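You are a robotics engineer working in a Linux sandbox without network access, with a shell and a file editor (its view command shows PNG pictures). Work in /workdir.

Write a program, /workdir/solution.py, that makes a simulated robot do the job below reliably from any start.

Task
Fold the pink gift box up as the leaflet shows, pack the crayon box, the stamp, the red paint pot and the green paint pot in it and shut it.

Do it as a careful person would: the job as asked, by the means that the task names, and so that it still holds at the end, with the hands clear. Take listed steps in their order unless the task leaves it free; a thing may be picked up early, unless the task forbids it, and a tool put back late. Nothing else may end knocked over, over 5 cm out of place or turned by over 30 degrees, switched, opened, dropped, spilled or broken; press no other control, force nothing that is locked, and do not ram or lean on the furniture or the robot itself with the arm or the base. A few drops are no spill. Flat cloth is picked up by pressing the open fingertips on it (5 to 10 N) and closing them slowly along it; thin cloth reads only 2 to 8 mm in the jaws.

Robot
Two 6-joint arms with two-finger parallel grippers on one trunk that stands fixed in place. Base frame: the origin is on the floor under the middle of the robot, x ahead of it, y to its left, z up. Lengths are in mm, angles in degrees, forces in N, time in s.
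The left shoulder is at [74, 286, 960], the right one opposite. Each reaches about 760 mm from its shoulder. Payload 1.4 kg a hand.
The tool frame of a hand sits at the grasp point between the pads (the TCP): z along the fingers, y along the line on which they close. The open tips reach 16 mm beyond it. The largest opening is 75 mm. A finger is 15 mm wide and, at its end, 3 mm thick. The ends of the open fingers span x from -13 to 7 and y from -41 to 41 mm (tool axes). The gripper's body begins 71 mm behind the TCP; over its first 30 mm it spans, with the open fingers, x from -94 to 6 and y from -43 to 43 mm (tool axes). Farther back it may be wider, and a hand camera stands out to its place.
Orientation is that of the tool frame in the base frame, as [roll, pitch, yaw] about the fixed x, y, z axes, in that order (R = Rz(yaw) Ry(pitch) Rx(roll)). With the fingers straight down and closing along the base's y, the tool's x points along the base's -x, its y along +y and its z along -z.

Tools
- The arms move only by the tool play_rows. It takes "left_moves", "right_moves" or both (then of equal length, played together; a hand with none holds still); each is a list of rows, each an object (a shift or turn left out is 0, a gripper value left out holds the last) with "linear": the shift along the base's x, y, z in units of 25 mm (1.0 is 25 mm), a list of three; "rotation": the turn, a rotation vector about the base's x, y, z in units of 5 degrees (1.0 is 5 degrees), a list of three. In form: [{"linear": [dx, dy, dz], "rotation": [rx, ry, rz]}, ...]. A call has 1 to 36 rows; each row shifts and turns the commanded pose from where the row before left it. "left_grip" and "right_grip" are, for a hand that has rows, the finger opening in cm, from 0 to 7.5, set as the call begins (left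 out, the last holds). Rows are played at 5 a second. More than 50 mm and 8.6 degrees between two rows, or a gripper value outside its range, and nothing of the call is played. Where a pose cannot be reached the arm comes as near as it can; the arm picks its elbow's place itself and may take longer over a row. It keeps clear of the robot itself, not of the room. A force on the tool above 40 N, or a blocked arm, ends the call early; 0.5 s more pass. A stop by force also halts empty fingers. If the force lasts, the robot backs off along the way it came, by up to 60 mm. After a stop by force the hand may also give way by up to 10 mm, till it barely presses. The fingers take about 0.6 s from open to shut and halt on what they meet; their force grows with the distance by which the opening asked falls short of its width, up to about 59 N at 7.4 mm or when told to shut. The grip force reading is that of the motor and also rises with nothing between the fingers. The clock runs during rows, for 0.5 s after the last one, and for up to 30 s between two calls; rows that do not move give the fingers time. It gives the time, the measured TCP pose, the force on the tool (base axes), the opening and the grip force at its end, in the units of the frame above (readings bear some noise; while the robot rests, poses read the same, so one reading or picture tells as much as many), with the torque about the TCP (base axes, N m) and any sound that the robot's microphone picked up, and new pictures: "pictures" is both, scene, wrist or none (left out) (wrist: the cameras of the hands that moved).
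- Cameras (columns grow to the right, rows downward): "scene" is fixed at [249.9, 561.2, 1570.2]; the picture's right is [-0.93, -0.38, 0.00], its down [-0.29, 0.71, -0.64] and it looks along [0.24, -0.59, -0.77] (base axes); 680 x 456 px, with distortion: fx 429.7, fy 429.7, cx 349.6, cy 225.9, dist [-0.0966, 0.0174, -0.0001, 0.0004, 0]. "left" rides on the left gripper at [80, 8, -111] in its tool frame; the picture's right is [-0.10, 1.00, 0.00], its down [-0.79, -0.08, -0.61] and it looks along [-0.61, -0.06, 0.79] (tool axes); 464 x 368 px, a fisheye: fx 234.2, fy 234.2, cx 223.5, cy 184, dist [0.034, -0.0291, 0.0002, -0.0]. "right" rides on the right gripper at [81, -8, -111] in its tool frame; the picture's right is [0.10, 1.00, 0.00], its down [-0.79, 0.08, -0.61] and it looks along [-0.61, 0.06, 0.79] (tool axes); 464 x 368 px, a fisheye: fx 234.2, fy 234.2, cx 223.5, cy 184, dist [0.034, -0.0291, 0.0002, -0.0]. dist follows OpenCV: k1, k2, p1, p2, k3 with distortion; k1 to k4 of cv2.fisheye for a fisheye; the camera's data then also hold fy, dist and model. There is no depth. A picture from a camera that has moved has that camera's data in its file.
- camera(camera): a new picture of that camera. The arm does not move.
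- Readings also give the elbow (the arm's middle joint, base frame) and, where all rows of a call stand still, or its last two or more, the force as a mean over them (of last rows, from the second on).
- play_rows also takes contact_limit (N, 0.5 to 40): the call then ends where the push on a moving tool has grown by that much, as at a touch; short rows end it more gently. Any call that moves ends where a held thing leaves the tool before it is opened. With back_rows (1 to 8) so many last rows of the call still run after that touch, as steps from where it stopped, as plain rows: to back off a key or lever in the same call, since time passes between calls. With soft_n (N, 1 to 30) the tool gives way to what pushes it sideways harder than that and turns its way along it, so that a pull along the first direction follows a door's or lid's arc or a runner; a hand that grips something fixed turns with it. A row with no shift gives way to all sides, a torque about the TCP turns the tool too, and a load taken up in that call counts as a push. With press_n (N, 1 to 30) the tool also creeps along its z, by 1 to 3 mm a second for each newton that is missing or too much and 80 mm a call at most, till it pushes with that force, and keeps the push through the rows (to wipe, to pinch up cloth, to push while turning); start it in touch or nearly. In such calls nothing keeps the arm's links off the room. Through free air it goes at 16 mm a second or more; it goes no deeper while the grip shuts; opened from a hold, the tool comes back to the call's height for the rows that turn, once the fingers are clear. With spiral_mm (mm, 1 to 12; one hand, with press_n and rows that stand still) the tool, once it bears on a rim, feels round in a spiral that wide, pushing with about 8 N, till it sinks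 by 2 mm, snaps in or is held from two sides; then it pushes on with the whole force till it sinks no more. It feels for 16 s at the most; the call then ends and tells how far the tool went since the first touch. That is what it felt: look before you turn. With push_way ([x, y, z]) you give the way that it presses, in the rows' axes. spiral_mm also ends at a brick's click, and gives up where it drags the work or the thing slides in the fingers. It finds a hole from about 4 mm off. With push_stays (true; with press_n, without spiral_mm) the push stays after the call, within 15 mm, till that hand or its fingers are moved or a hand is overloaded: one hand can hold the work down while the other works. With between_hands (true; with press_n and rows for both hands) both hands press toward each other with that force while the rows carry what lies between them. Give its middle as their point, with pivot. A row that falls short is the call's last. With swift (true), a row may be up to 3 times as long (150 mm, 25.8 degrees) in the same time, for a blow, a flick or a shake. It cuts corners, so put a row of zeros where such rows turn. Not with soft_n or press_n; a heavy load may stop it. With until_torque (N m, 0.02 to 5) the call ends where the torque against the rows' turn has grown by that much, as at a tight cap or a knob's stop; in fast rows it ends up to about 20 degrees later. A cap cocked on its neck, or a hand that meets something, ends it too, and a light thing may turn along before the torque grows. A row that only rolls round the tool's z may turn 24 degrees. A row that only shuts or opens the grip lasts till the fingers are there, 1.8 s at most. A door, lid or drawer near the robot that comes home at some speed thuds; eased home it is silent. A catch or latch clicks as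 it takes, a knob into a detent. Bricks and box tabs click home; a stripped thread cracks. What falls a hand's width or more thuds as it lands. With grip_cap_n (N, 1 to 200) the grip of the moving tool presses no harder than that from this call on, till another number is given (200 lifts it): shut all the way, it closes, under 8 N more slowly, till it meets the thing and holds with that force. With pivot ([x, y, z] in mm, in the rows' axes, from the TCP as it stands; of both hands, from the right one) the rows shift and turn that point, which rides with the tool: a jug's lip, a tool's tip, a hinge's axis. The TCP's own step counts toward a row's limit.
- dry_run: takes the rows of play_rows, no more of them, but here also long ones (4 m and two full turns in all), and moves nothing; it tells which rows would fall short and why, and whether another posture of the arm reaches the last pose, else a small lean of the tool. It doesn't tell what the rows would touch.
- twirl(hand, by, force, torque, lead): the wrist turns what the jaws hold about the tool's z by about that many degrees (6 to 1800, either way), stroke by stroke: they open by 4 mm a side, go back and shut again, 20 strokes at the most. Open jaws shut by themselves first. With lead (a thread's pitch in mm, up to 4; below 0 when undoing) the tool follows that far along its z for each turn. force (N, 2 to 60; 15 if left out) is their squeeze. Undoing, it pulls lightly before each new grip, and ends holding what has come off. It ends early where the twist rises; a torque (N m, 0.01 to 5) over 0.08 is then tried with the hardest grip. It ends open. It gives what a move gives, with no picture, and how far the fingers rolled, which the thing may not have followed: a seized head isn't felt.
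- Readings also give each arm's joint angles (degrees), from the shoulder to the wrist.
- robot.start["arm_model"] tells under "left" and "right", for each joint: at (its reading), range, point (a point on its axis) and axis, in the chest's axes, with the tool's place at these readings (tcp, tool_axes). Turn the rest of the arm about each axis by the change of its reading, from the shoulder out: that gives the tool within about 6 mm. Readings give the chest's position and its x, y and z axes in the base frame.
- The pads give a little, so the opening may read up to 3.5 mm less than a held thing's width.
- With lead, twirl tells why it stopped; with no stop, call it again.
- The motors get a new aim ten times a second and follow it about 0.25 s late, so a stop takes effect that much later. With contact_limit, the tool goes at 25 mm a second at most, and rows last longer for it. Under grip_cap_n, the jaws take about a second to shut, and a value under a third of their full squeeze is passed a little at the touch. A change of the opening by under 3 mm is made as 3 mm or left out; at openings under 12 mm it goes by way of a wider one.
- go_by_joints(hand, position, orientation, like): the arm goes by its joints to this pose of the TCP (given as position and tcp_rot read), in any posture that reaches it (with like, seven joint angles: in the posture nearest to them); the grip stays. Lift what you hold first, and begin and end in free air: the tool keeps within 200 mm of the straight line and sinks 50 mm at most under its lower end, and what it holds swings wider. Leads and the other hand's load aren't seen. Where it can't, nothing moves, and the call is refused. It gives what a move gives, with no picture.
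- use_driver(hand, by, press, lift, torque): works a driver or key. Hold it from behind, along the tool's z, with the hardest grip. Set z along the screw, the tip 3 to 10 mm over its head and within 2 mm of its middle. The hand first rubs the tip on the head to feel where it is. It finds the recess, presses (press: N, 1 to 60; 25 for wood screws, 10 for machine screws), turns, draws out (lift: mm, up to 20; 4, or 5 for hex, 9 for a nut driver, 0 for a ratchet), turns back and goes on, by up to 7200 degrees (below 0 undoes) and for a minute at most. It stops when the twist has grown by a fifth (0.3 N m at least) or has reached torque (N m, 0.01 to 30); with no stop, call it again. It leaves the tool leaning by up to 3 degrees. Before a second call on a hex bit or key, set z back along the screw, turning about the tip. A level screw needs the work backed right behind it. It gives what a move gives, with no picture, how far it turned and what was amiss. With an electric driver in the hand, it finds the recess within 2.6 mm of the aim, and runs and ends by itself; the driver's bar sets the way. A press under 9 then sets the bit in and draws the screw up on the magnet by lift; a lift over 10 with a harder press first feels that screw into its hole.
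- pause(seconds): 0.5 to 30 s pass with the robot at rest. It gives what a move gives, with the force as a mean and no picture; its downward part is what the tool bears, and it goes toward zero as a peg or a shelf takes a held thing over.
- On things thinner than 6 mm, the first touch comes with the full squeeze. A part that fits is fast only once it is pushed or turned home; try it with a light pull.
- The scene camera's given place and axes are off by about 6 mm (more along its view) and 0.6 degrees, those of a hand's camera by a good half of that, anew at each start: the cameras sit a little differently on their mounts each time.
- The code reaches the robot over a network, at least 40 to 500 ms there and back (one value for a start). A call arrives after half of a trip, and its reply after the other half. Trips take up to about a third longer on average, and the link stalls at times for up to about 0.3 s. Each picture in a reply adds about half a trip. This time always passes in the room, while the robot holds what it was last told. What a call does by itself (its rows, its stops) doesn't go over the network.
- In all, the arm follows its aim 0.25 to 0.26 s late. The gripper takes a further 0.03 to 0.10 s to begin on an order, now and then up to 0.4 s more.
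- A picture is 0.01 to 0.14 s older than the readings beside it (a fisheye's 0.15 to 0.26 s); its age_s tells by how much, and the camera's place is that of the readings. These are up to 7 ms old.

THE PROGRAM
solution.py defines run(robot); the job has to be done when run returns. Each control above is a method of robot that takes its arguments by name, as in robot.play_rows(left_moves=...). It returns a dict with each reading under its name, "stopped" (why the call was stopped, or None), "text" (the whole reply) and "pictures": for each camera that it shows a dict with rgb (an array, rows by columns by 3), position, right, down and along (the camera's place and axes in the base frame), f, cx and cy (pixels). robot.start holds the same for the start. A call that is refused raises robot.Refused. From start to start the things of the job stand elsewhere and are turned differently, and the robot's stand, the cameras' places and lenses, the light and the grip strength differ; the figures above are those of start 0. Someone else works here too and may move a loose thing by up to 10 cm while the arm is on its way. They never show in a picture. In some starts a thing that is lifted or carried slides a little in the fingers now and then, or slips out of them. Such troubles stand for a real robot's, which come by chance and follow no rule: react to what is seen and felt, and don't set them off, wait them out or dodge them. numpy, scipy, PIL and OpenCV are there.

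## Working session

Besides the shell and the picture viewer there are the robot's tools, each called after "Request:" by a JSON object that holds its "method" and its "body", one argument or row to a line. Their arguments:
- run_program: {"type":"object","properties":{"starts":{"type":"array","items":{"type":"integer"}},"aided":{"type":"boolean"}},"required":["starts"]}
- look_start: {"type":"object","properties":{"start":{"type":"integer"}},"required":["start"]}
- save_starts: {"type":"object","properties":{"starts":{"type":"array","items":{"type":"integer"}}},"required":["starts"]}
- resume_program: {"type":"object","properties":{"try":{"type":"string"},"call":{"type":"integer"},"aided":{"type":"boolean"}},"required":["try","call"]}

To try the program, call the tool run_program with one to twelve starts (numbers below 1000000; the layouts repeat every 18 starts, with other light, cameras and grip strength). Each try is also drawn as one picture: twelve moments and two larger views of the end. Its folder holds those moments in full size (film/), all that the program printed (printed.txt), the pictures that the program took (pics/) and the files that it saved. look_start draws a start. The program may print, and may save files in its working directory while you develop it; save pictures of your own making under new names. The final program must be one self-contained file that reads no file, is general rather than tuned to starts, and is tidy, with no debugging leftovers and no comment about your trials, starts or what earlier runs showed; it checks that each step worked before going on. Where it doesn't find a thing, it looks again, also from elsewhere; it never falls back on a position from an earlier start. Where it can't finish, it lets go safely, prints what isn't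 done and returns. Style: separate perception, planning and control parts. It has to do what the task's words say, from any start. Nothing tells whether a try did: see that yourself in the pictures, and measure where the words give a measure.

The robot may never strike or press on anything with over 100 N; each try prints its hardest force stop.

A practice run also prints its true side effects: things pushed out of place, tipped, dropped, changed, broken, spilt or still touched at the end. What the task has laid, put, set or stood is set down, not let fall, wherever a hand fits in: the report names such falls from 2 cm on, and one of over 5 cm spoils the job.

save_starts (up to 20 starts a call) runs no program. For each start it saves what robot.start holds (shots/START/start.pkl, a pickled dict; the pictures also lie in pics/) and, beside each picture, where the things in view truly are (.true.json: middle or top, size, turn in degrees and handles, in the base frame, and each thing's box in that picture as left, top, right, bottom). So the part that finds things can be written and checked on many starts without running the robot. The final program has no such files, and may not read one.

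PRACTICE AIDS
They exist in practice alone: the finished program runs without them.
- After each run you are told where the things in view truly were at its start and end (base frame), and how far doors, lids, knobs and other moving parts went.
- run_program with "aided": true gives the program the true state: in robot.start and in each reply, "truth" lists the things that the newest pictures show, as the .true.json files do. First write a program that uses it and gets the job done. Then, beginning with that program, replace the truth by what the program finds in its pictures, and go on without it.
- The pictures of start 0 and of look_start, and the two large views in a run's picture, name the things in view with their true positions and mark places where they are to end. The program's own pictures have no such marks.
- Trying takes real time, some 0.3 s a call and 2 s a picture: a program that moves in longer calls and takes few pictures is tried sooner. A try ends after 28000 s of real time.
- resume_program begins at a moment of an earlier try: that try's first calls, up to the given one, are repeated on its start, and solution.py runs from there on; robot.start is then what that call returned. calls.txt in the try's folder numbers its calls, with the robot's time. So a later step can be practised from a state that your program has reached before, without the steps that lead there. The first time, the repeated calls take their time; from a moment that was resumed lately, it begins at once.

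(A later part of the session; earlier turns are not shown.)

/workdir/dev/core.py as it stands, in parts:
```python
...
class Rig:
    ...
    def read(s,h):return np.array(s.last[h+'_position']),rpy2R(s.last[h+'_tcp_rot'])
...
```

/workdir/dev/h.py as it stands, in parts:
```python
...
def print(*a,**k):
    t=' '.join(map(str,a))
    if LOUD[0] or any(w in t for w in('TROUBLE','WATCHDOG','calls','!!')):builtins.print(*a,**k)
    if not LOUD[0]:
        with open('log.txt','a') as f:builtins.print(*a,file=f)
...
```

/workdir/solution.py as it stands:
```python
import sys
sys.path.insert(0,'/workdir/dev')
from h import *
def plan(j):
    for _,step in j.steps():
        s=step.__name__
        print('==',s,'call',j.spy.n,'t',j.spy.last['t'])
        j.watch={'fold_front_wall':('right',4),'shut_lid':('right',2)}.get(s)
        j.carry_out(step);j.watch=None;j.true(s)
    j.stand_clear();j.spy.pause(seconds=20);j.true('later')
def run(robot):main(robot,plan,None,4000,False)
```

```bash
cd /workdir && cat src/[0-9]_*.py > solution.py && awk 'length>120' solution.py | wc -l && python3 -c "import ast;ast.parse(open('solution.py').read())" && (python3 -m pyflakes solution.py 2>/dev/null || true) && cp solution.py dev/solution_091.py && cp -r src dev/src_091 && grep -n -i -E 'open\(|truth|pickle|import os|import sys|start [0-9]|trial' solution.py; wc -l solution.py
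python3 - <<'E'
import ast,re
s=open('/workdir/solution.py').read()
t=ast.parse(s)
names=[n.name for n in ast.walk(t) if isinstance(n,(ast.FunctionDef,ast.ClassDef))]
for n in t.body:
    if isinstance(n,ast.Assign):
        for x in ast.walk(n.targets[0]):
            if isinstance(x,ast.Name): names.append(x.id)
print([n for n in names if len(re.findall(r'\b'+n+r'\b',s))<2 and not n.startswith('__')])
E
```

```text
0
1868 solution.py
[]
```

Request:
{"method": "run_program", "body": {
  "starts": [160,161,162,163,164,165,166,167,168,169,170,171]
}}

```text
start 160: the program ran to its end; ended at 815 s after 550 calls; force stops 0; side effects: none; picture: runs/091_start160/film.png
truly, at the start (base frame, mm): pink gift box middle [441.0, 211.0, 741.0], turned 154.0 degrees; crayon box middle [561.0, -232.0, 757.0], turned -84.0 degrees; pink gift box inside top [441.0, 209.0, 743.0], turned 154.0 degrees; stamp middle [396.0, -242.0, 758.0], turned -93.0 degrees; red paint pot middle [477.0, -199.0, 763.0], turned -107.0 degrees; green paint pot middle [482.0, -275.0, 763.0], turned -67.0 degrees; pink gift box right lid wing middle [265.0, 79.0, 741.0], turned to 0.0 degrees (shut 90.0, open 0.0); pink gift box right back ear middle [300.0, 171.0, 741.0], turned to 0.0 degrees (shut 90.0, open 0.0); pink gift box back wall middle [397.0, 122.0, 741.0], turned to -0.0 degrees (shut 90.0, open 0.0); pink gift box lid middle [355.0, 37.0, 741.0], turned to -0.0 degrees (shut 90.0, open 0.0); pink gift box right side middle [344.0, 259.0, 741.0], turned to 0.0 degrees (shut 90.0, open 0.0); pink gift box lid flap middle [315.0, -43.0, 741.0], turned to 0.0 degrees (shut 90.0, open 0.0); pink gift box left lid wing middle [443.0, -9.0, 741.0], turned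 to 0.0 degrees (shut 90.0, open 0.0); pink gift box left back ear middle [495.0, 74.0, 741.0], turned to 0.0 degrees (shut 90.0, open 0.0); pink gift box left side middle [539.0, 162.0, 741.0], turned to 0.0 degrees (shut 90.0, open 0.0); pink gift box right front ear middle [389.0, 350.0, 741.0], turned to -0.0 degrees (shut 90.0, open 0.0)
truly, at the end (base frame, mm): pink gift box middle [368.0, 60.0, 741.0], turned 1.0 degrees; crayon box middle [368.0, 88.0, 752.0], turned 1.0 degrees; pink gift box inside top [368.0, 61.0, 743.0], turned 1.0 degrees; stamp middle [366.0, 31.0, 753.0], turned -89.0 degrees; pink gift box wall top middle [370.0, -14.0, 786.0], turned to 90.9 degrees (shut 90.0, open 0.0); pink gift box front wall middle [370.0, -17.0, 764.0], turned to 89.4 degrees (shut 90.0, open 0.0); pink gift box inner wall middle [370.0, -10.0, 764.0], turned to 88.2 degrees (shut 90.0, open 0.0); pink gift box back wall middle [366.0, 137.0, 764.0], turned to 87.4 degrees (shut 90.0, open 0.0); pink gift box lid flap middle [370.0, -6.0, 762.0], turned to 84.3 degrees (shut 90.0, open 0.0); pink gift box left front ear middle [312.0, -15.0, 763.0], turned to 89.6 degrees (shut 90.0, open 0.0); pink gift box left back ear middle [306.0, 131.0, 763.0], turned to 90.2 degrees (shut 90.0, open 0.0); pink gift box right back ear middle [428.0, 134.0, 764.0], turned to 89.9 degrees (shut 90.0, open 0.0); pink gift box lid middle [368.0, 67.0, 783.0], turned to 95.2 degrees (shut 90.0, open 0.0); pink gift box left side middle [282.0, 58.0, 764.0], turned to 91.2 degrees (shut 90.0, open 0.0); pink gift box left lid wing middle [286.0, 63.0, 766.0], turned to 91.4 degrees (shut 90.0, open 0.0); pink gift box right lid wing middle [450.0, 66.0, 766.0], turned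 to 91.4 degrees (shut 90.0, open 0.0)
truly, parts that move: pink gift box right lid wing turns from 90 (shut) to 0 (open) degrees: 0 at the start, 0 to 169.4 on the way, 91.4 at the end; pink gift box right back ear turns from 90 (shut) to 0 (open) degrees: 0 at the start, -16.1 to 168.3 on the way, 89.9 at the end; pink gift box back wall turns from 90 (shut) to 0 (open) degrees: -0 at the start, -0.2 to 90.7 on the way, 87.4 at the end; pink gift box lid turns from 90 (shut) to 0 (open) degrees: -0 at the start, -0.3 to 95.2 on the way, 95.2 at the end; pink gift box right side turns from 90 (shut) to 0 (open) degrees: 0 at the start, 0 to 141.7 on the way, 89.9 at the end; pink gift box lid flap turns from 90 (shut) to 0 (open) degrees: 0 at the start, 0 to 113.2 on the way, 84.3 at the end; pink gift box left lid wing turns from 90 (shut) to 0 (open) degrees: 0 at the start, 0 to 169.8 on the way, 91.4 at the end; pink gift box left back ear turns from 90 (shut) to 0 (open) degrees: 0 at the start, -13 to 167.6 on the way, 90.2 at the end
The box is folded, packed and shut.

start 161: the program ran to its end; ended at 772 s after 537 calls; force stops 0; side effects: none; picture: runs/091_start161/film.png
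truly, at the start (base frame, mm): pink gift box middle [357.0, 318.0, 741.0], turned 180.0 degrees; crayon box middle [461.0, -144.0, 757.0], turned -88.0 degrees; pink gift box inside top [357.0, 316.0, 743.0], turned 180.0 degrees; stamp middle [296.0, -142.0, 758.0], turned -97.0 degrees; red paint pot middle [379.0, -105.0, 763.0], turned -111.0 degrees; green paint pot middle [378.0, -181.0, 763.0], turned -71.0 degrees; pink gift box right lid wing middle [257.0, 122.0, 741.0], turned to 0.0 degrees (shut 90.0, open 0.0); pink gift box lid middle [356.0, 125.0, 741.0], turned to 0.0 degrees (shut 90.0, open 0.0); pink gift box right back ear middle [247.0, 220.0, 741.0], turned to 0.0 degrees (shut 90.0, open 0.0); pink gift box back wall middle [356.0, 219.0, 741.0], turned to -0.0 degrees (shut 90.0, open 0.0); pink gift box lid flap middle [356.0, 35.0, 741.0], turned to 0.0 degrees (shut 90.0, open 0.0); goods board middle [376.0, -143.0, 744.0], turned -91.0 degrees; pink gift box left lid wing middle [455.0, 122.0, 741.0], turned to 0.0 degrees (shut 90.0, open 0.0); pink gift box right side middle [247.0, 318.0, 741.0], turned to 0.0 degrees (shut 90.0, open 0.0); pink gift box left back ear middle [465.0, 219.0, 741.0], turned to 0.0 degrees (shut 90.0, open 0.0); pink gift box left side middle [466.0, 318.0, 741.0], turned to 0.0 degrees (shut 90.0, open 0.0)
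truly, at the end (base frame, mm): pink gift box middle [362.0, 53.0, 741.0], turned 0.0 degrees; pink gift box inside top [362.0, 54.0, 743.0], turned 0.0 degrees; stamp middle [360.0, 24.0, 753.0], turned -179.0 degrees; red paint pot middle [311.0, 25.0, 758.0], turned -141.0 degrees; green paint pot middle [408.0, 25.0, 758.0], turned -71.0 degrees; pink gift box wall top middle [361.0, -21.0, 787.0], turned to 89.9 degrees (shut 90.0, open 0.0); pink gift box front wall middle [361.0, -24.0, 764.0], turned to 89.4 degrees (shut 90.0, open 0.0); pink gift box back wall middle [362.0, 130.0, 764.0], turned to 87.4 degrees (shut 90.0, open 0.0); pink gift box inner wall middle [361.0, -17.0, 764.0], turned to 89.2 degrees (shut 90.0, open 0.0); pink gift box lid flap middle [361.0, -12.0, 762.0], turned to 84.2 degrees (shut 90.0, open 0.0); pink gift box left front ear middle [304.0, -21.0, 764.0], turned to 89.6 degrees (shut 90.0, open 0.0); pink gift box right back ear middle [423.0, 126.0, 764.0], turned to 89.4 degrees (shut 90.0, open 0.0); pink gift box left back ear middle [301.0, 126.0, 764.0], turned to 89.4 degrees (shut 90.0, open 0.0); goods board middle [376.0, -143.0, 744.0], turned -91.0 degrees; pink gift box lid middle [362.0, 60.0, 783.0], turned to 95.3 degrees (shut 90.0, open 0.0); pink gift box left side middle [275.0, 53.0, 764.0], turned to 90.8 degrees (shut 90.0, open 0.0)
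truly, parts that move: pink gift box right lid wing turns from 90 (shut) to 0 (open) degrees: 0 at the start, 0 to 170 on the way, 90.5 at the end; pink gift box lid turns from 90 (shut) to 0 (open) degrees: 0 at the start, -0.2 to 95.3 on the way, 95.3 at the end; pink gift box right back ear turns from 90 (shut) to 0 (open) degrees: 0 at the start, -15.9 to 167 on the way, 89.4 at the end; pink gift box back wall turns from 90 (shut) to 0 (open) degrees: -0 at the start, -0.2 to 90.7 on the way, 87.4 at the end; pink gift box lid flap turns from 90 (shut) to 0 (open) degrees: 0 at the start, 0 to 109.5 on the way, 84.2 at the end; pink gift box left lid wing turns from 90 (shut) to 0 (open) degrees: 0 at the start, 0 to 168.7 on the way, 90.7 at the end; pink gift box right side turns from 90 (shut) to 0 (open) degrees: 0 at the start, 0 to 141.7 on the way, 89.6 at the end; pink gift box left back ear turns from 90 (shut) to 0 (open) degrees: 0 at the start, -14.7 to 167.8 on the way, 89.4 at the end
The box is folded, packed and shut.

start 162: the program ran to its end; ended at 883 s after 552 calls; force stops 0; side effects: none; picture: runs/091_start162/film.png
truly, at the start (base frame, mm): pink gift box middle [468.0, 160.0, 741.0], turned 159.0 degrees; crayon box middle [592.0, -303.0, 757.0], turned -87.0 degrees; pink gift box inside top [468.0, 158.0, 743.0], turned 159.0 degrees; stamp middle [427.0, -302.0, 758.0], turned -96.0 degrees; red paint pot middle [510.0, -264.0, 763.0], turned -110.0 degrees; green paint pot middle [510.0, -340.0, 763.0], turned -70.0 degrees; pink gift box right back ear middle [331.0, 107.0, 741.0], turned to 0.0 degrees (shut 90.0, open 0.0); pink gift box right lid wing middle [305.0, 13.0, 741.0], turned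 to 0.0 degrees (shut 90.0, open 0.0); pink gift box back wall middle [432.0, 67.0, 741.0], turned to -0.0 degrees (shut 90.0, open 0.0); pink gift box right side middle [367.0, 199.0, 741.0], turned to 0.0 degrees (shut 90.0, open 0.0); pink gift box lid middle [398.0, -21.0, 741.0], turned to 0.0 degrees (shut 90.0, open 0.0); pink gift box lid flap middle [366.0, -104.0, 741.0], turned to 0.0 degrees (shut 90.0, open 0.0); pink gift box left back ear middle [534.0, 28.0, 741.0], turned to 0.0 degrees (shut 90.0, open 0.0); pink gift box right front ear middle [404.0, 294.0, 741.0], turned to -0.0 degrees (shut 90.0, open 0.0); pink gift box left lid wing middle [490.0, -59.0, 741.0], turned to 0.0 degrees (shut 90.0, open 0.0); pink gift box front wall middle [504.0, 252.0, 741.0], turned to -0.0 degrees (shut 90.0, open 0.0)
truly, at the end (base frame, mm): pink gift box middle [358.0, 40.0, 741.0], turned 1.0 degrees; crayon box middle [365.0, 72.0, 752.0], turned -179.0 degrees; pink gift box inside top [358.0, 42.0, 743.0], turned 1.0 degrees; stamp middle [360.0, 10.0, 753.0], turned -89.0 degrees; pink gift box wall top middle [360.0, -33.0, 786.0], turned to 92.5 degrees (shut 90.0, open 0.0); pink gift box front wall middle [360.0, -36.0, 764.0], turned to 89.4 degrees (shut 90.0, open 0.0); pink gift box inner wall middle [360.0, -29.0, 764.0], turned to 86.6 degrees (shut 90.0, open 0.0); pink gift box back wall middle [357.0, 118.0, 764.0], turned to 87.4 degrees (shut 90.0, open 0.0); pink gift box lid flap middle [359.0, -25.0, 762.0], turned to 84.3 degrees (shut 90.0, open 0.0); pink gift box left front ear middle [302.0, -34.0, 764.0], turned to 89.6 degrees (shut 90.0, open 0.0); pink gift box left back ear middle [296.0, 113.0, 764.0], turned to 89.4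 degrees (shut 90.0, open 0.0); pink gift box right back ear middle [418.0, 115.0, 764.0], turned to 89.4 degrees (shut 90.0, open 0.0); pink gift box lid middle [358.0, 47.0, 783.0], turned to 95.3 degrees (shut 90.0, open 0.0); pink gift box left side middle [272.0, 39.0, 764.0], turned to 89.9 degrees (shut 90.0, open 0.0); pink gift box left lid wing middle [277.0, 44.0, 766.0], turned to 90.7 degrees (shut 90.0, open 0.0); pink gift box right lid wing middle [440.0, 47.0, 766.0], turned to 90.0 degrees (shut 90.0, open 0.0)
truly, parts that move: pink gift box right back ear turns from 90 (shut) to 0 (open) degrees: 0 at the start, -9.2 to 167.3 on the way, 89.4 at the end; pink gift box right lid wing turns from 90 (shut) to 0 (open) degrees: 0 at the start, 0 to 166.7 on the way, 90 at the end; pink gift box back wall turns from 90 (shut) to 0 (open) degrees: -0 at the start, -0.3 to 90.7 on the way, 87.4 at the end; pink gift box right side turns from 90 (shut) to 0 (open) degrees: 0 at the start, 0 to 138.6 on the way, 89.7 at the end; pink gift box lid turns from 90 (shut) to 0 (open) degrees: 0 at the start, -0.3 to 95.3 on the way, 95.3 at the end; pink gift box lid flap turns from 90 (shut) to 0 (open) degrees: 0 at the start, 0 to 110.8 on the way, 84.3 at the end; pink gift box left back ear turns from 90 (shut) to 0 (open) degrees: 0 at the start, -14.7 to 165.9 on the way, 89.4 at the end; pink gift box right front ear turns from 90 (shut) to 0 (open) degrees: -0 at the start, -9.2 to 157.6 on the way, 89.6 at the end
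The box is folded, packed and shut.

start 163: the program ran to its end; ended at 800 s after 540 calls; force stops 0; side effects: none; picture: runs/091_start163/film.png
truly, at the start (base frame, mm): pink gift box middle [430.0, 256.0, 741.0], turned 161.0 degrees; crayon box middle [521.0, -176.0, 757.0], turned -81.0 degrees; pink gift box inside top [429.0, 254.0, 743.0], turned 161.0 degrees; stamp middle [357.0, -193.0, 758.0], turned -90.0 degrees; red paint pot middle [436.0, -147.0, 763.0], turned -104.0 degrees; green paint pot middle [443.0, -222.0, 763.0], turned -64.0 degrees; pink gift box right lid wing middle [273.0, 102.0, 741.0], turned to 0.0 degrees (shut 90.0, open 0.0); pink gift box right back ear middle [295.0, 197.0, 741.0], turned to 0.0 degrees (shut 90.0, open 0.0); pink gift box lid middle [368.0, 73.0, 741.0], turned to 0.0 degrees (shut 90.0, open 0.0); pink gift box back wall middle [398.0, 162.0, 741.0], turned to -0.0 degrees (shut 90.0, open 0.0); pink gift box lid flap middle [339.0, -12.0, 741.0], turned to 0.0 degrees (shut 90.0, open 0.0); goods board middle [436.0, -185.0, 744.0], turned -84.0 degrees; pink gift box right side middle [326.0, 291.0, 741.0], turned to 0.0 degrees (shut 90.0, open 0.0); pink gift box left lid wing middle [461.0, 38.0, 741.0], turned to 0.0 degrees (shut 90.0, open 0.0); pink gift box left back ear middle [501.0, 128.0, 741.0], turned to 0.0 degrees (shut 90.0, open 0.0); pink gift box left side middle [533.0, 221.0, 741.0], turned to 0.0 degrees (shut 90.0, open 0.0)
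truly, at the end (base frame, mm): pink gift box middle [357.0, 44.0, 741.0], turned -1.0 degrees; crayon box middle [357.0, 75.0, 752.0], turned 0.0 degrees; pink gift box inside top [357.0, 46.0, 743.0], turned -1.0 degrees; stamp middle [356.0, 15.0, 753.0], turned -91.0 degrees; pink gift box wall top middle [356.0, -29.0, 786.0], turned to 90.9 degrees (shut 90.0, open 0.0); pink gift box front wall middle [356.0, -32.0, 764.0], turned to 89.4 degrees (shut 90.0, open 0.0); pink gift box inner wall middle [356.0, -25.0, 764.0], turned to 88.3 degrees (shut 90.0, open 0.0); pink gift box lid flap middle [356.0, -21.0, 762.0], turned to 84.2 degrees (shut 90.0, open 0.0); pink gift box back wall middle [357.0, 122.0, 764.0], turned to 87.4 degrees (shut 90.0, open 0.0); pink gift box left front ear middle [298.0, -28.0, 764.0], turned to 89.6 degrees (shut 90.0, open 0.0); pink gift box left back ear middle [296.0, 118.0, 764.0], turned to 89.4 degrees (shut 90.0, open 0.0); pink gift box right back ear middle [418.0, 117.0, 764.0], turned to 89.4 degrees (shut 90.0, open 0.0); pink gift box lid middle [357.0, 51.0, 783.0], turned to 95.3 degrees (shut 90.0, open 0.0); goods board middle [437.0, -185.0, 744.0], turned -84.0 degrees; pink gift box left side middle [270.0, 45.0, 764.0], turned to 90.0 degrees (shut 90.0, open 0.0); pink gift box right side middle [443.0, 43.0, 764.0], turned to 90.2 degrees (shut 90.0, open 0.0)
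truly, parts that move: pink gift box right lid wing turns from 90 (shut) to 0 (open) degrees: 0 at the start, 0 to 166.7 on the way, 90.5 at the end; pink gift box right back ear turns from 90 (shut) to 0 (open) degrees: 0 at the start, -14.2 to 166.7 on the way, 89.4 at the end; pink gift box lid turns from 90 (shut) to 0 (open) degrees: 0 at the start, -0.3 to 95.3 on the way, 95.3 at the end; pink gift box back wall turns from 90 (shut) to 0 (open) degrees: -0 at the start, -0.2 to 90.7 on the way, 87.4 at the end; pink gift box lid flap turns from 90 (shut) to 0 (open) degrees: 0 at the start, 0 to 108.7 on the way, 84.2 at the end; pink gift box right side turns from 90 (shut) to 0 (open) degrees: 0 at the start, 0 to 141 on the way, 90.2 at the end; pink gift box left lid wing turns from 90 (shut) to 0 (open) degrees: 0 at the start, 0 to 166.7 on the way, 90.7 at the end; pink gift box left back ear turns from 90 (shut) to 0 (open) degrees: 0 at the start, -11.7 to 165.7 on the way, 89.4 at the end
The box is folded, packed and shut.

start 164: the program ran to its end; ended at 863 s after 558 calls; force stops 0; side effects: none; picture: runs/091_start164/film.png
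truly, at the start (base frame, mm): pink gift box middle [439.0, 268.0, 741.0], turned -152.0 degrees; crayon box middle [516.0, -230.0, 757.0], turned -100.0 degrees; pink gift box inside top [439.0, 266.0, 743.0], turned -152.0 degrees; stamp middle [355.0, -194.0, 758.0], turned -109.0 degrees; red paint pot middle [444.0, -175.0, 763.0], turned -123.0 degrees; green paint pot middle [427.0, -249.0, 763.0], turned -83.0 degrees; pink gift box right back ear middle [390.0, 129.0, 741.0], turned to 0.0 degrees (shut 90.0, open 0.0); pink gift box right side middle [343.0, 216.0, 741.0], turned to 0.0 degrees (shut 90.0, open 0.0); pink gift box back wall middle [486.0, 180.0, 741.0], turned to -0.0 degrees (shut 90.0, open 0.0); pink gift box right lid wing middle [444.0, 48.0, 741.0], turned to 0.0 degrees (shut 90.0, open 0.0); goods board middle [433.0, -211.0, 744.0], turned -103.0 degrees; pink gift box right front ear middle [294.0, 306.0, 741.0], turned to -0.0 degrees (shut 90.0, open 0.0); pink gift box lid middle [530.0, 98.0, 741.0], turned to 0.0 degrees (shut 90.0, open 0.0); pink gift box front wall middle [392.0, 355.0, 741.0], turned to -0.0 degrees (shut 90.0, open 0.0); pink gift box wall top middle [379.0, 378.0, 741.0], turned to -0.0 degrees (shut 90.0, open 0.0); pink gift box left back ear middle [581.0, 233.0, 741.0], turned to 0.0 degrees (shut 90.0, open 0.0)
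truly, at the end (base frame, mm): pink gift box middle [350.0, 52.0, 741.0], turned -2.0 degrees; crayon box middle [357.0, 83.0, 752.0], turned 178.0 degrees; pink gift box inside top [351.0, 54.0, 743.0], turned -2.0 degrees; stamp middle [352.0, 24.0, 753.0], turned -90.0 degrees; green paint pot middle [395.0, 22.0, 758.0], turned -83.0 degrees; pink gift box wall top middle [348.0, -21.0, 786.0], turned to 91.3 degrees (shut 90.0, open 0.0); pink gift box front wall middle [348.0, -24.0, 764.0], turned to 89.4 degrees (shut 90.0, open 0.0); pink gift box inner wall middle [348.0, -17.0, 764.0], turned to 87.9 degrees (shut 90.0, open 0.0); pink gift box back wall middle [353.0, 130.0, 764.0], turned to 87.4 degrees (shut 90.0, open 0.0); pink gift box lid flap middle [348.0, -13.0, 762.0], turned to 84.3 degrees (shut 90.0, open 0.0); pink gift box left front ear middle [291.0, -19.0, 763.0], turned to 89.6 degrees (shut 90.0, open 0.0); pink gift box right back ear middle [414.0, 124.0, 764.0], turned to 89.4 degrees (shut 90.0, open 0.0); pink gift box left back ear middle [292.0, 128.0, 763.0], turned to 89.4 degrees (shut 90.0, open 0.0); pink gift box lid middle [351.0, 60.0, 783.0], turned to 95.3 degrees (shut 90.0, open 0.0); pink gift box right lid wing middle [432.0, 55.0, 766.0], turned to 91.8 degrees (shut 90.0, open 0.0); pink gift box right side middle [437.0, 50.0, 764.0], turned to 89.8 degrees (shut 90.0, open 0.0)
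truly, parts that move: pink gift box right back ear turns from 90 (shut) to 0 (open) degrees: 0 at the start, -12.8 to 169.1 on the way, 89.4 at the end; pink gift box right side turns from 90 (shut) to 0 (open) degrees: 0 at the start, 0 to 140.6 on the way, 89.8 at the end; pink gift box back wall turns from 90 (shut) to 0 (open) degrees: -0 at the start, -0.1 to 90.7 on the way, 87.4 at the end; pink gift box right lid wing turns from 90 (shut) to 0 (open) degrees: 0 at the start, 0 to 169.4 on the way, 91.8 at the end; pink gift box right front ear turns from 90 (shut) to 0 (open) degrees: -0 at the start, -12.9 to 156.6 on the way, 89.6 at the end; pink gift box lid turns from 90 (shut) to 0 (open) degrees: 0 at the start, -0.3 to 95.3 on the way, 95.3 at the end; pink gift box front wall turns from 90 (shut) to 0 (open) degrees: -0 at the start, -0.9 to 91 on the way, 89.4 at the end; pink gift box wall top turns from 90 (shut) to 0 (open) degrees: -0 at the start, -0.2 to 97.8 on the way, 91.3 at the end
The box is folded, packed and shut.

start 165: the program ran to its end; ended at 783 s after 538 calls; force stops 0; side effects: none; picture: runs/091_start165/film.png
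truly, at the start (base frame, mm): pink gift box middle [393.0, 248.0, 741.0], turned -153.0 degrees; crayon box middle [533.0, -165.0, 757.0], turned -59.0 degrees; pink gift box inside top [394.0, 247.0, 743.0], turned -153.0 degrees; stamp middle [386.0, -241.0, 758.0], turned -68.0 degrees; red paint pot middle [442.0, -169.0, 763.0], turned -82.0 degrees; green paint pot middle [478.0, -236.0, 763.0], turned -42.0 degrees; pink gift box right side middle [296.0, 198.0, 741.0], turned to 0.0 degrees (shut 90.0, open 0.0); pink gift box right back ear middle [341.0, 111.0, 741.0], turned to 0.0 degrees (shut 90.0, open 0.0); pink gift box back wall middle [439.0, 160.0, 741.0], turned to -0.0 degrees (shut 90.0, open 0.0); pink gift box right front ear middle [250.0, 289.0, 741.0], turned to -0.0 degrees (shut 90.0, open 0.0); pink gift box right lid wing middle [395.0, 28.0, 741.0], turned to 0.0 degrees (shut 90.0, open 0.0); goods board middle [457.0, -204.0, 744.0], turned -62.0 degrees; pink gift box front wall middle [348.0, 336.0, 741.0], turned to -0.0 degrees (shut 90.0, open 0.0); pink gift box lid middle [481.0, 76.0, 741.0], turned to 0.0 degrees (shut 90.0, open 0.0); pink gift box wall top middle [336.0, 359.0, 741.0], turned to -0.0 degrees (shut 90.0, open 0.0); pink gift box inner wall middle [324.0, 382.0, 741.0], turned to 0.0 degrees (shut 90.0, open 0.0)
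truly, at the end (base frame, mm): pink gift box middle [363.0, 57.0, 741.0], turned 1.0 degrees; crayon box middle [366.0, 88.0, 752.0], turned 2.0 degrees; pink gift box inside top [363.0, 58.0, 743.0], turned 1.0 degrees; stamp middle [363.0, 30.0, 753.0], turned -88.0 degrees; pink gift box wall top middle [365.0, -17.0, 787.0], turned to 89.1 degrees (shut 90.0, open 0.0); pink gift box front wall middle [365.0, -20.0, 764.0], turned to 89.4 degrees (shut 90.0, open 0.0); pink gift box back wall middle [361.0, 134.0, 764.0], turned to 87.4 degrees (shut 90.0, open 0.0); pink gift box inner wall middle [365.0, -13.0, 764.0], turned to 90.0 degrees (shut 90.0, open 0.0); pink gift box lid flap middle [365.0, -8.0, 762.0], turned to 84.3 degrees (shut 90.0, open 0.0); pink gift box left front ear middle [307.0, -18.0, 764.0], turned to 89.6 degrees (shut 90.0, open 0.0); pink gift box left back ear middle [301.0, 129.0, 764.0], turned to 89.4 degrees (shut 90.0, open 0.0); pink gift box right back ear middle [422.0, 132.0, 764.0], turned to 89.4 degrees (shut 90.0, open 0.0); pink gift box lid middle [363.0, 64.0, 783.0], turned to 95.3 degrees (shut 90.0, open 0.0); pink gift box left side middle [277.0, 55.0, 764.0], turned to 90.9 degrees (shut 90.0, open 0.0); pink gift box left lid wing middle [281.0, 60.0, 766.0], turned to 91.3 degrees (shut 90.0, open 0.0); pink gift box right lid wing middle [445.0, 64.0, 766.0], turned to 91.4 degrees (shut 90.0, open 0.0)
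truly, parts that move: pink gift box right side turns from 90 (shut) to 0 (open) degrees: 0 at the start, 0 to 139.6 on the way, 90.1 at the end; pink gift box right back ear turns from 90 (shut) to 0 (open) degrees: 0 at the start, -11.3 to 168.8 on the way, 89.4 at the end; pink gift box back wall turns from 90 (shut) to 0 (open) degrees: -0 at the start, -0.1 to 90.7 on the way, 87.4 at the end; pink gift box right front ear turns from 90 (shut) to 0 (open) degrees: -0 at the start, -11.3 to 159.7 on the way, 89.6 at the end; pink gift box right lid wing turns from 90 (shut) to 0 (open) degrees: 0 at the start, 0 to 168.8 on the way, 91.4 at the end; pink gift box front wall turns from 90 (shut) to 0 (open) degrees: -0 at the start, -0 to 90.7 on the way, 89.4 at the end; pink gift box lid turns from 90 (shut) to 0 (open) degrees: 0 at the start, -0.3 to 95.3 on the way, 95.3 at the end; pink gift box wall top turns from 90 (shut) to 0 (open) degrees: -0 at the start, -0 to 98.4 on the way, 89.1 at the end
The box is folded, packed and shut.

start 166: the program ran to its end; ended at 897 s after 546 calls; force stops 0; side effects: none; picture: runs/091_start166/film.png
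truly, at the start (base frame, mm): pink gift box middle [477.0, 191.0, 741.0], turned -156.0 degrees; crayon box middle [548.0, -262.0, 757.0], turned -86.0 degrees; pink gift box inside top [478.0, 189.0, 743.0], turned -156.0 degrees; stamp middle [384.0, -265.0, 758.0], turned -95.0 degrees; red paint pot middle [466.0, -226.0, 763.0], turned -109.0 degrees; green paint pot middle [467.0, -302.0, 763.0], turned -69.0 degrees; pink gift box right side middle [377.0, 146.0, 741.0], turned to 0.0 degrees (shut 90.0, open 0.0); pink gift box right back ear middle [418.0, 56.0, 741.0], turned to 0.0 degrees (shut 90.0, open 0.0); pink gift box right front ear middle [336.0, 238.0, 741.0], turned to -0.0 degrees (shut 90.0, open 0.0); pink gift box right lid wing middle [468.0, -29.0, 741.0], turned to 0.0 degrees (shut 90.0, open 0.0); pink gift box back wall middle [518.0, 100.0, 741.0], turned to -0.0 degrees (shut 90.0, open 0.0); pink gift box front wall middle [436.0, 281.0, 741.0], turned to -0.0 degrees (shut 90.0, open 0.0); pink gift box lid middle [557.0, 15.0, 741.0], turned to 0.0 degrees (shut 90.0, open 0.0); pink gift box wall top middle [425.0, 305.0, 741.0], turned to -0.0 degrees (shut 90.0, open 0.0); pink gift box inner wall middle [415.0, 328.0, 741.0], turned to 0.0 degrees (shut 90.0, open 0.0); goods board middle [464.0, -264.0, 744.0], turned -89.0 degrees
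truly, at the end (base frame, mm): pink gift box middle [364.0, 49.0, 741.0], turned 0.0 degrees; crayon box middle [370.0, 80.0, 752.0], turned -1.0 degrees; pink gift box inside top [364.0, 51.0, 743.0], turned 0.0 degrees; stamp middle [362.0, 22.0, 753.0], turned -91.0 degrees; pink gift box wall top middle [363.0, -24.0, 787.0], turned to 89.7 degrees (shut 90.0, open 0.0); pink gift box back wall middle [364.0, 127.0, 764.0], turned to 87.4 degrees (shut 90.0, open 0.0); pink gift box front wall middle [363.0, -28.0, 764.0], turned to 89.3 degrees (shut 90.0, open 0.0); pink gift box inner wall middle [363.0, -21.0, 764.0], turned to 89.5 degrees (shut 90.0, open 0.0); pink gift box lid flap middle [363.0, -16.0, 762.0], turned to 84.3 degrees (shut 90.0, open 0.0); pink gift box left front ear middle [305.0, -24.0, 764.0], turned to 89.6 degrees (shut 90.0, open 0.0); pink gift box left back ear middle [303.0, 123.0, 764.0], turned to 89.4 degrees (shut 90.0, open 0.0); pink gift box right back ear middle [425.0, 122.0, 764.0], turned to 89.4 degrees (shut 90.0, open 0.0); pink gift box lid middle [364.0, 56.0, 783.0], turned to 95.3 degrees (shut 90.0, open 0.0); pink gift box left side middle [277.0, 50.0, 764.0], turned to 90.2 degrees (shut 90.0, open 0.0); pink gift box left lid wing middle [282.0, 55.0, 766.0], turned to 89.4 degrees (shut 90.0, open 0.0); pink gift box right lid wing middle [445.0, 54.0, 766.0], turned to 91.1 degrees (shut 90.0, open 0.0)
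truly, parts that move: pink gift box right side turns from 90 (shut) to 0 (open) degrees: 0 at the start, 0 to 140.9 on the way, 90.2 at the end; pink gift box right back ear turns from 90 (shut) to 0 (open) degrees: 0 at the start, -13.6 to 167.3 on the way, 89.4 at the end; pink gift box right front ear turns from 90 (shut) to 0 (open) degrees: -0 at the start, -13.7 to 159.1 on the way, 89.6 at the end; pink gift box right lid wing turns from 90 (shut) to 0 (open) degrees: 0 at the start, 0 to 167.1 on the way, 91.1 at the end; pink gift box back wall turns from 90 (shut) to 0 (open) degrees: -0 at the start, -0.1 to 90.7 on the way, 87.4 at the end; pink gift box front wall turns from 90 (shut) to 0 (open) degrees: -0 at the start, -0.2 to 91 on the way, 89.3 at the end; pink gift box lid turns from 90 (shut) to 0 (open) degrees: 0 at the start, -0.2 to 95.3 on the way, 95.3 at the end; pink gift box wall top turns from 90 (shut) to 0 (open) degrees: -0 at the start, -0 to 98.1 on the way, 89.7 at the end
The box is folded, packed and shut.

start 167: the program ran to its end; ended at 904 s after 539 calls; force stops 0; side effects: none; picture: runs/091_start167/film.png
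truly, at the start (base frame, mm): pink gift box middle [498.0, 237.0, 741.0], turned -171.0 degrees; crayon box middle [598.0, -196.0, 757.0], turned -92.0 degrees; pink gift box inside top [499.0, 235.0, 743.0], turned -171.0 degrees; stamp middle [434.0, -183.0, 758.0], turned -101.0 degrees; red paint pot middle [519.0, -152.0, 763.0], turned -115.0 degrees; green paint pot middle [513.0, -228.0, 763.0], turned -75.0 degrees; pink gift box right back ear middle [406.0, 122.0, 741.0], turned to 0.0 degrees (shut 90.0, open 0.0); pink gift box right side middle [390.0, 219.0, 741.0], turned to 0.0 degrees (shut 90.0, open 0.0); pink gift box right lid wing middle [431.0, 27.0, 741.0], turned to 0.0 degrees (shut 90.0, open 0.0); goods board middle [513.0, -189.0, 744.0], turned -95.0 degrees; pink gift box right front ear middle [375.0, 320.0, 741.0], turned to -0.0 degrees (shut 90.0, open 0.0); pink gift box back wall middle [514.0, 138.0, 741.0], turned to -0.0 degrees (shut 90.0, open 0.0); pink gift box lid middle [528.0, 46.0, 741.0], turned to 0.0 degrees (shut 90.0, open 0.0); pink gift box lid flap middle [542.0, -43.0, 741.0], turned to 0.0 degrees (shut 90.0, open 0.0); pink gift box front wall middle [483.0, 335.0, 741.0], turned to -0.0 degrees (shut 90.0, open 0.0); pink gift box wall top middle [479.0, 360.0, 741.0], turned to -0.0 degrees (shut 90.0, open 0.0)
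truly, at the end (base frame, mm): pink gift box middle [360.0, 54.0, 741.0], turned -1.0 degrees; crayon box middle [360.0, 83.0, 752.0], turned 0.0 degrees; pink gift box inside top [360.0, 55.0, 743.0], turned -1.0 degrees; red paint pot middle [310.0, 26.0, 758.0], turned -115.0 degrees; pink gift box wall top middle [359.0, -20.0, 787.0], turned to 88.4 degrees (shut 90.0, open 0.0); pink gift box back wall middle [360.0, 131.0, 764.0], turned to 87.5 degrees (shut 90.0, open 0.0); pink gift box front wall middle [359.0, -23.0, 764.0], turned to 89.4 degrees (shut 90.0, open 0.0); pink gift box inner wall middle [359.0, -16.0, 765.0], turned to 90.6 degrees (shut 90.0, open 0.0); pink gift box lid flap middle [359.0, -12.0, 762.0], turned to 84.5 degrees (shut 90.0, open 0.0); pink gift box left front ear middle [301.0, -19.0, 764.0], turned to 89.6 degrees (shut 90.0, open 0.0); pink gift box right back ear middle [421.0, 126.0, 764.0], turned to 90.6 degrees (shut 90.0, open 0.0); pink gift box left back ear middle [300.0, 127.0, 764.0], turned to 90.6 degrees (shut 90.0, open 0.0); pink gift box lid middle [360.0, 60.0, 783.0], turned to 95.2 degrees (shut 90.0, open 0.0); pink gift box left side middle [273.0, 54.0, 764.0], turned to 90.9 degrees (shut 90.0, open 0.0); pink gift box left lid wing middle [278.0, 59.0, 766.0], turned to 91.2 degrees (shut 90.0, open 0.0); pink gift box right lid wing middle [441.0, 58.0, 766.0], turned to 91.5 degrees (shut 90.0, open 0.0)
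truly, parts that move: pink gift box right back ear turns from 90 (shut) to 0 (open) degrees: 0 at the start, -13.6 to 168.6 on the way, 90.6 at the end; pink gift box right side turns from 90 (shut) to 0 (open) degrees: 0 at the start, 0 to 140.8 on the way, 89.2 at the end; pink gift box right lid wing turns from 90 (shut) to 0 (open) degrees: 0 at the start, 0 to 167.7 on the way, 91.5 at the end; pink gift box right front ear turns from 90 (shut) to 0 (open) degrees: -0 at the start, -13.6 to 159.8 on the way, 89.6 at the end; pink gift box back wall turns from 90 (shut) to 0 (open) degrees: -0 at the start, -0.1 to 90.7 on the way, 87.5 at the end; pink gift box lid turns from 90 (shut) to 0 (open) degrees: 0 at the start, -0.2 to 95.2 on the way, 95.2 at the end; pink gift box lid flap turns from 90 (shut) to 0 (open) degrees: 0 at the start, 0 to 112.5 on the way, 84.5 at the end; pink gift box front wall turns from 90 (shut) to 0 (open) degrees: -0 at the start, -0.1 to 90.9 on the way, 89.4 at the end
The box is folded, packed and shut.

start 168: the program ran to its end; ended at 841 s after 542 calls; force stops 0; side effects: none; picture: runs/091_start168/film.png
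truly, at the start (base frame, mm): pink gift box middle [399.0, 164.0, 741.0], turned -148.0 degrees; crayon box middle [396.0, -259.0, 757.0], turned 100.0 degrees; pink gift box inside top [400.0, 162.0, 743.0], turned -148.0 degrees; stamp middle [560.0, -239.0, 758.0], turned 91.0 degrees; red paint pot middle [482.0, -287.0, 763.0], turned 77.0 degrees; green paint pot middle [473.0, -211.0, 763.0], turned 117.0 degrees; pink gift box right side middle [307.0, 105.0, 741.0], turned to 0.0 degrees (shut 90.0, open 0.0); pink gift box right back ear middle [360.0, 22.0, 741.0], turned to 0.0 degrees (shut 90.0, open 0.0); pink gift box right front ear middle [253.0, 191.0, 741.0], turned to -0.0 degrees (shut 90.0, open 0.0); pink gift box back wall middle [452.0, 80.0, 741.0], turned to -0.0 degrees (shut 90.0, open 0.0); pink gift box right lid wing middle [421.0, -55.0, 741.0], turned to 0.0 degrees (shut 90.0, open 0.0); pink gift box front wall middle [346.0, 248.0, 741.0], turned to -0.0 degrees (shut 90.0, open 0.0); pink gift box wall top middle [332.0, 269.0, 741.0], turned to -0.0 degrees (shut 90.0, open 0.0); pink gift box inner wall middle [318.0, 291.0, 741.0], turned to 0.0 degrees (shut 90.0, open 0.0); pink gift box lid middle [503.0, 1.0, 741.0], turned to 0.0 degrees (shut 90.0, open 0.0); pink gift box left side middle [491.0, 222.0, 741.0], turned to 0.0 degrees (shut 90.0, open 0.0)
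truly, at the end (base frame, mm): pink gift box middle [356.0, 48.0, 741.0], turned 0.0 degrees; crayon box middle [356.0, 75.0, 752.0], turned -180.0 degrees; pink gift box inside top [356.0, 50.0, 743.0], turned 0.0 degrees; stamp middle [356.0, 16.0, 753.0], turned 90.0 degrees; pink gift box wall top middle [356.0, -25.0, 786.0], turned to 93.6 degrees (shut 90.0, open 0.0); pink gift box back wall middle [357.0, 126.0, 764.0], turned to 87.4 degrees (shut 90.0, open 0.0); pink gift box front wall middle [356.0, -29.0, 764.0], turned to 89.4 degrees (shut 90.0, open 0.0); pink gift box inner wall middle [356.0, -22.0, 764.0], turned to 85.6 degrees (shut 90.0, open 0.0); pink gift box lid flap middle [356.0, -17.0, 762.0], turned to 84.2 degrees (shut 90.0, open 0.0); pink gift box left back ear middle [296.0, 122.0, 764.0], turned to 89.4 degrees (shut 90.0, open 0.0); pink gift box right back ear middle [418.0, 121.0, 764.0], turned to 89.4 degrees (shut 90.0, open 0.0); pink gift box left front ear middle [298.0, -25.0, 764.0], turned to 89.6 degrees (shut 90.0, open 0.0); pink gift box lid middle [356.0, 55.0, 783.0], turned to 95.3 degrees (shut 90.0, open 0.0); pink gift box left side middle [270.0, 49.0, 764.0], turned to 90.6 degrees (shut 90.0, open 0.0); pink gift box left lid wing middle [275.0, 54.0, 766.0], turned to 92.0 degrees (shut 90.0, open 0.0); pink gift box right lid wing middle [438.0, 53.0, 766.0], turned to 90.6 degrees (shut 90.0, open 0.0)
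truly, parts that move: pink gift box right side turns from 90 (shut) to 0 (open) degrees: 0 at the start, 0 to 140.4 on the way, 89.9 at the end; pink gift box right back ear turns from 90 (shut) to 0 (open) degrees: 0 at the start, -12.6 to 165.3 on the way, 89.4 at the end; pink gift box right front ear turns from 90 (shut) to 0 (open) degrees: -0 at the start, -12.6 to 158.4 on the way, 89.6 at the end; pink gift box back wall turns from 90 (shut) to 0 (open) degrees: -0 at the start, -0.1 to 90.7 on the way, 87.4 at the end; pink gift box right lid wing turns from 90 (shut) to 0 (open) degrees: 0 at the start, 0 to 167.1 on the way, 90.6 at the end; pink gift box front wall turns from 90 (shut) to 0 (open) degrees: -0 at the start, -0.1 to 90.8 on the way, 89.4 at the end; pink gift box wall top turns from 90 (shut) to 0 (open) degrees: -0 at the start, -0 to 97.9 on the way, 93.6 at the end; pink gift box inner wall turns from 90 (shut) to 0 (open) degrees: 0 at the start, 0 to 108.4 on the way, 85.6 at the end
The box is folded, packed and shut.

start 169: the program ran to its end; ended at 987 s after 564 calls; force stops 0; side effects: none; picture: runs/091_start169/film.png
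truly, at the start (base frame, mm): pink gift box middle [362.0, 237.0, 741.0], turned 167.0 degrees; crayon box middle [486.0, -212.0, 757.0], turned -86.0 degrees; pink gift box inside top [361.0, 236.0, 743.0], turned 167.0 degrees; stamp middle [321.0, -215.0, 758.0], turned -95.0 degrees; red paint pot middle [403.0, -176.0, 763.0], turned -109.0 degrees; green paint pot middle [404.0, -252.0, 763.0], turned -69.0 degrees; pink gift box right lid wing middle [221.0, 69.0, 741.0], turned to 0.0 degrees (shut 90.0, open 0.0); pink gift box lid middle [318.0, 49.0, 741.0], turned to 0.0 degrees (shut 90.0, open 0.0); pink gift box right back ear middle [233.0, 166.0, 741.0], turned to 0.0 degrees (shut 90.0, open 0.0); pink gift box back wall middle [339.0, 141.0, 741.0], turned to -0.0 degrees (shut 90.0, open 0.0); goods board middle [401.0, -214.0, 744.0], turned -89.0 degrees; pink gift box lid flap middle [298.0, -38.0, 741.0], turned to 0.0 degrees (shut 90.0, open 0.0); pink gift box left lid wing middle [414.0, 24.0, 741.0], turned to 0.0 degrees (shut 90.0, open 0.0); pink gift box right side middle [255.0, 262.0, 741.0], turned to 0.0 degrees (shut 90.0, open 0.0); pink gift box left back ear middle [446.0, 117.0, 741.0], turned to 0.0 degrees (shut 90.0, open 0.0); pink gift box left side middle [468.0, 213.0, 741.0], turned to 0.0 degrees (shut 90.0, open 0.0)
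truly, at the end (base frame, mm): pink gift box middle [365.0, 54.0, 741.0], turned 1.0 degrees; pink gift box inside top [365.0, 56.0, 743.0], turned 1.0 degrees; stamp middle [362.0, 23.0, 753.0], turned -89.0 degrees; red paint pot middle [317.0, 23.0, 758.0], turned -109.0 degrees; green paint pot middle [412.0, 25.0, 758.0], turned -69.0 degrees; pink gift box wall top middle [366.0, -19.0, 787.0], turned to 89.8 degrees (shut 90.0, open 0.0); pink gift box front wall middle [366.0, -22.0, 764.0], turned to 89.4 degrees (shut 90.0, open 0.0); pink gift box inner wall middle [366.0, -15.0, 764.0], turned to 89.3 degrees (shut 90.0, open 0.0); pink gift box back wall middle [364.0, 132.0, 764.0], turned to 87.4 degrees (shut 90.0, open 0.0); pink gift box lid flap middle [366.0, -11.0, 762.0], turned to 84.3 degrees (shut 90.0, open 0.0); pink gift box left front ear middle [309.0, -20.0, 763.0], turned to 89.6 degrees (shut 90.0, open 0.0); pink gift box left back ear middle [303.0, 127.0, 763.0], turned to 89.5 degrees (shut 90.0, open 0.0); pink gift box right back ear middle [425.0, 129.0, 764.0], turned to 89.4 degrees (shut 90.0, open 0.0); pink gift box lid middle [365.0, 61.0, 783.0], turned to 95.3 degrees (shut 90.0, open 0.0); pink gift box right side middle [451.0, 56.0, 764.0], turned to 90.5 degrees (shut 90.0, open 0.0); pink gift box right lid wing middle [447.0, 61.0, 766.0], turned to 90.9 degrees (shut 90.0, open 0.0)
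truly, parts that move: pink gift box right lid wing turns from 90 (shut) to 0 (open) degrees: 0 at the start, 0 to 164.8 on the way, 90.9 at the end; pink gift box lid turns from 90 (shut) to 0 (open) degrees: 0 at the start, -0.2 to 95.3 on the way, 95.3 at the end; pink gift box right back ear turns from 90 (shut) to 0 (open) degrees: 0 at the start, -9.3 to 166.4 on the way, 89.4 at the end; pink gift box back wall turns from 90 (shut) to 0 (open) degrees: -0 at the start, -0.5 to 90.7 on the way, 87.4 at the end; pink gift box lid flap turns from 90 (shut) to 0 (open) degrees: 0 at the start, 0 to 105.4 on the way, 84.3 at the end; pink gift box left lid wing turns from 90 (shut) to 0 (open) degrees: 0 at the start, 0 to 167.6 on the way, 91.5 at the end; pink gift box right side turns from 90 (shut) to 0 (open) degrees: 0 at the start, 0 to 138.9 on the way, 90.5 at the end; pink gift box left back ear turns from 90 (shut) to 0 (open) degrees: 0 at the start, -12.4 to 166.5 on the way, 89.5 at the end
The box is folded, packed and shut.

start 170: the program ran to its end; ended at 907 s after 540 calls; force stops 0; side effects: none; picture: runs/091_start170/film.png
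truly, at the start (base frame, mm): pink gift box middle [414.0, 241.0, 741.0], turned 179.0 degrees; crayon box middle [415.0, -242.0, 757.0], turned 114.0 degrees; pink gift box inside top [414.0, 240.0, 743.0], turned 179.0 degrees; stamp middle [568.0, -182.0, 758.0], turned 105.0 degrees; red paint pot middle [505.0, -247.0, 763.0], turned 91.0 degrees; green paint pot middle [477.0, -177.0, 763.0], turned 131.0 degrees; pink gift box right lid wing middle [313.0, 46.0, 741.0], turned to 0.0 degrees (shut 90.0, open 0.0); pink gift box right back ear middle [304.0, 144.0, 741.0], turned to 0.0 degrees (shut 90.0, open 0.0); pink gift box lid middle [412.0, 48.0, 741.0], turned to 0.0 degrees (shut 90.0, open 0.0); pink gift box lid flap middle [411.0, -41.0, 741.0], turned to 0.0 degrees (shut 90.0, open 0.0); pink gift box back wall middle [413.0, 142.0, 741.0], turned to -0.0 degrees (shut 90.0, open 0.0); pink gift box right side middle [304.0, 242.0, 741.0], turned to 0.0 degrees (shut 90.0, open 0.0); goods board middle [494.0, -211.0, 744.0], turned 111.0 degrees; pink gift box left lid wing middle [511.0, 44.0, 741.0], turned to 0.0 degrees (shut 90.0, open 0.0); pink gift box right front ear middle [305.0, 344.0, 741.0], turned to -0.0 degrees (shut 90.0, open 0.0); pink gift box left back ear middle [522.0, 142.0, 741.0], turned to 0.0 degrees (shut 90.0, open 0.0)
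truly, at the end (base frame, mm): pink gift box middle [354.0, 42.0, 741.0], turned 1.0 degrees; crayon box middle [353.0, 73.0, 752.0], turned -180.0 degrees; pink gift box inside top [354.0, 44.0, 743.0], turned 1.0 degrees; stamp middle [354.0, 12.0, 753.0], turned 92.0 degrees; pink gift box wall top middle [355.0, -31.0, 786.0], turned to 92.5 degrees (shut 90.0, open 0.0); pink gift box back wall middle [353.0, 120.0, 764.0], turned to 87.4 degrees (shut 90.0, open 0.0); pink gift box front wall middle [355.0, -35.0, 764.0], turned to 89.4 degrees (shut 90.0, open 0.0); pink gift box inner wall middle [355.0, -28.0, 764.0], turned to 86.7 degrees (shut 90.0, open 0.0); pink gift box lid flap middle [355.0, -23.0, 762.0], turned to 84.2 degrees (shut 90.0, open 0.0); pink gift box left front ear middle [297.0, -32.0, 764.0], turned to 89.6 degrees (shut 90.0, open 0.0); pink gift box left back ear middle [292.0, 115.0, 764.0], turned to 89.4 degrees (shut 90.0, open 0.0); pink gift box right back ear middle [414.0, 117.0, 764.0], turned to 89.4 degrees (shut 90.0, open 0.0); pink gift box lid middle [354.0, 49.0, 783.0], turned to 95.3 degrees (shut 90.0, open 0.0); pink gift box left side middle [267.0, 41.0, 764.0], turned to 90.3 degrees (shut 90.0, open 0.0); pink gift box left lid wing middle [272.0, 46.0, 766.0], turned to 91.7 degrees (shut 90.0, open 0.0); pink gift box right lid wing middle [435.0, 49.0, 766.0], turned to 91.0 degrees (shut 90.0, open 0.0)
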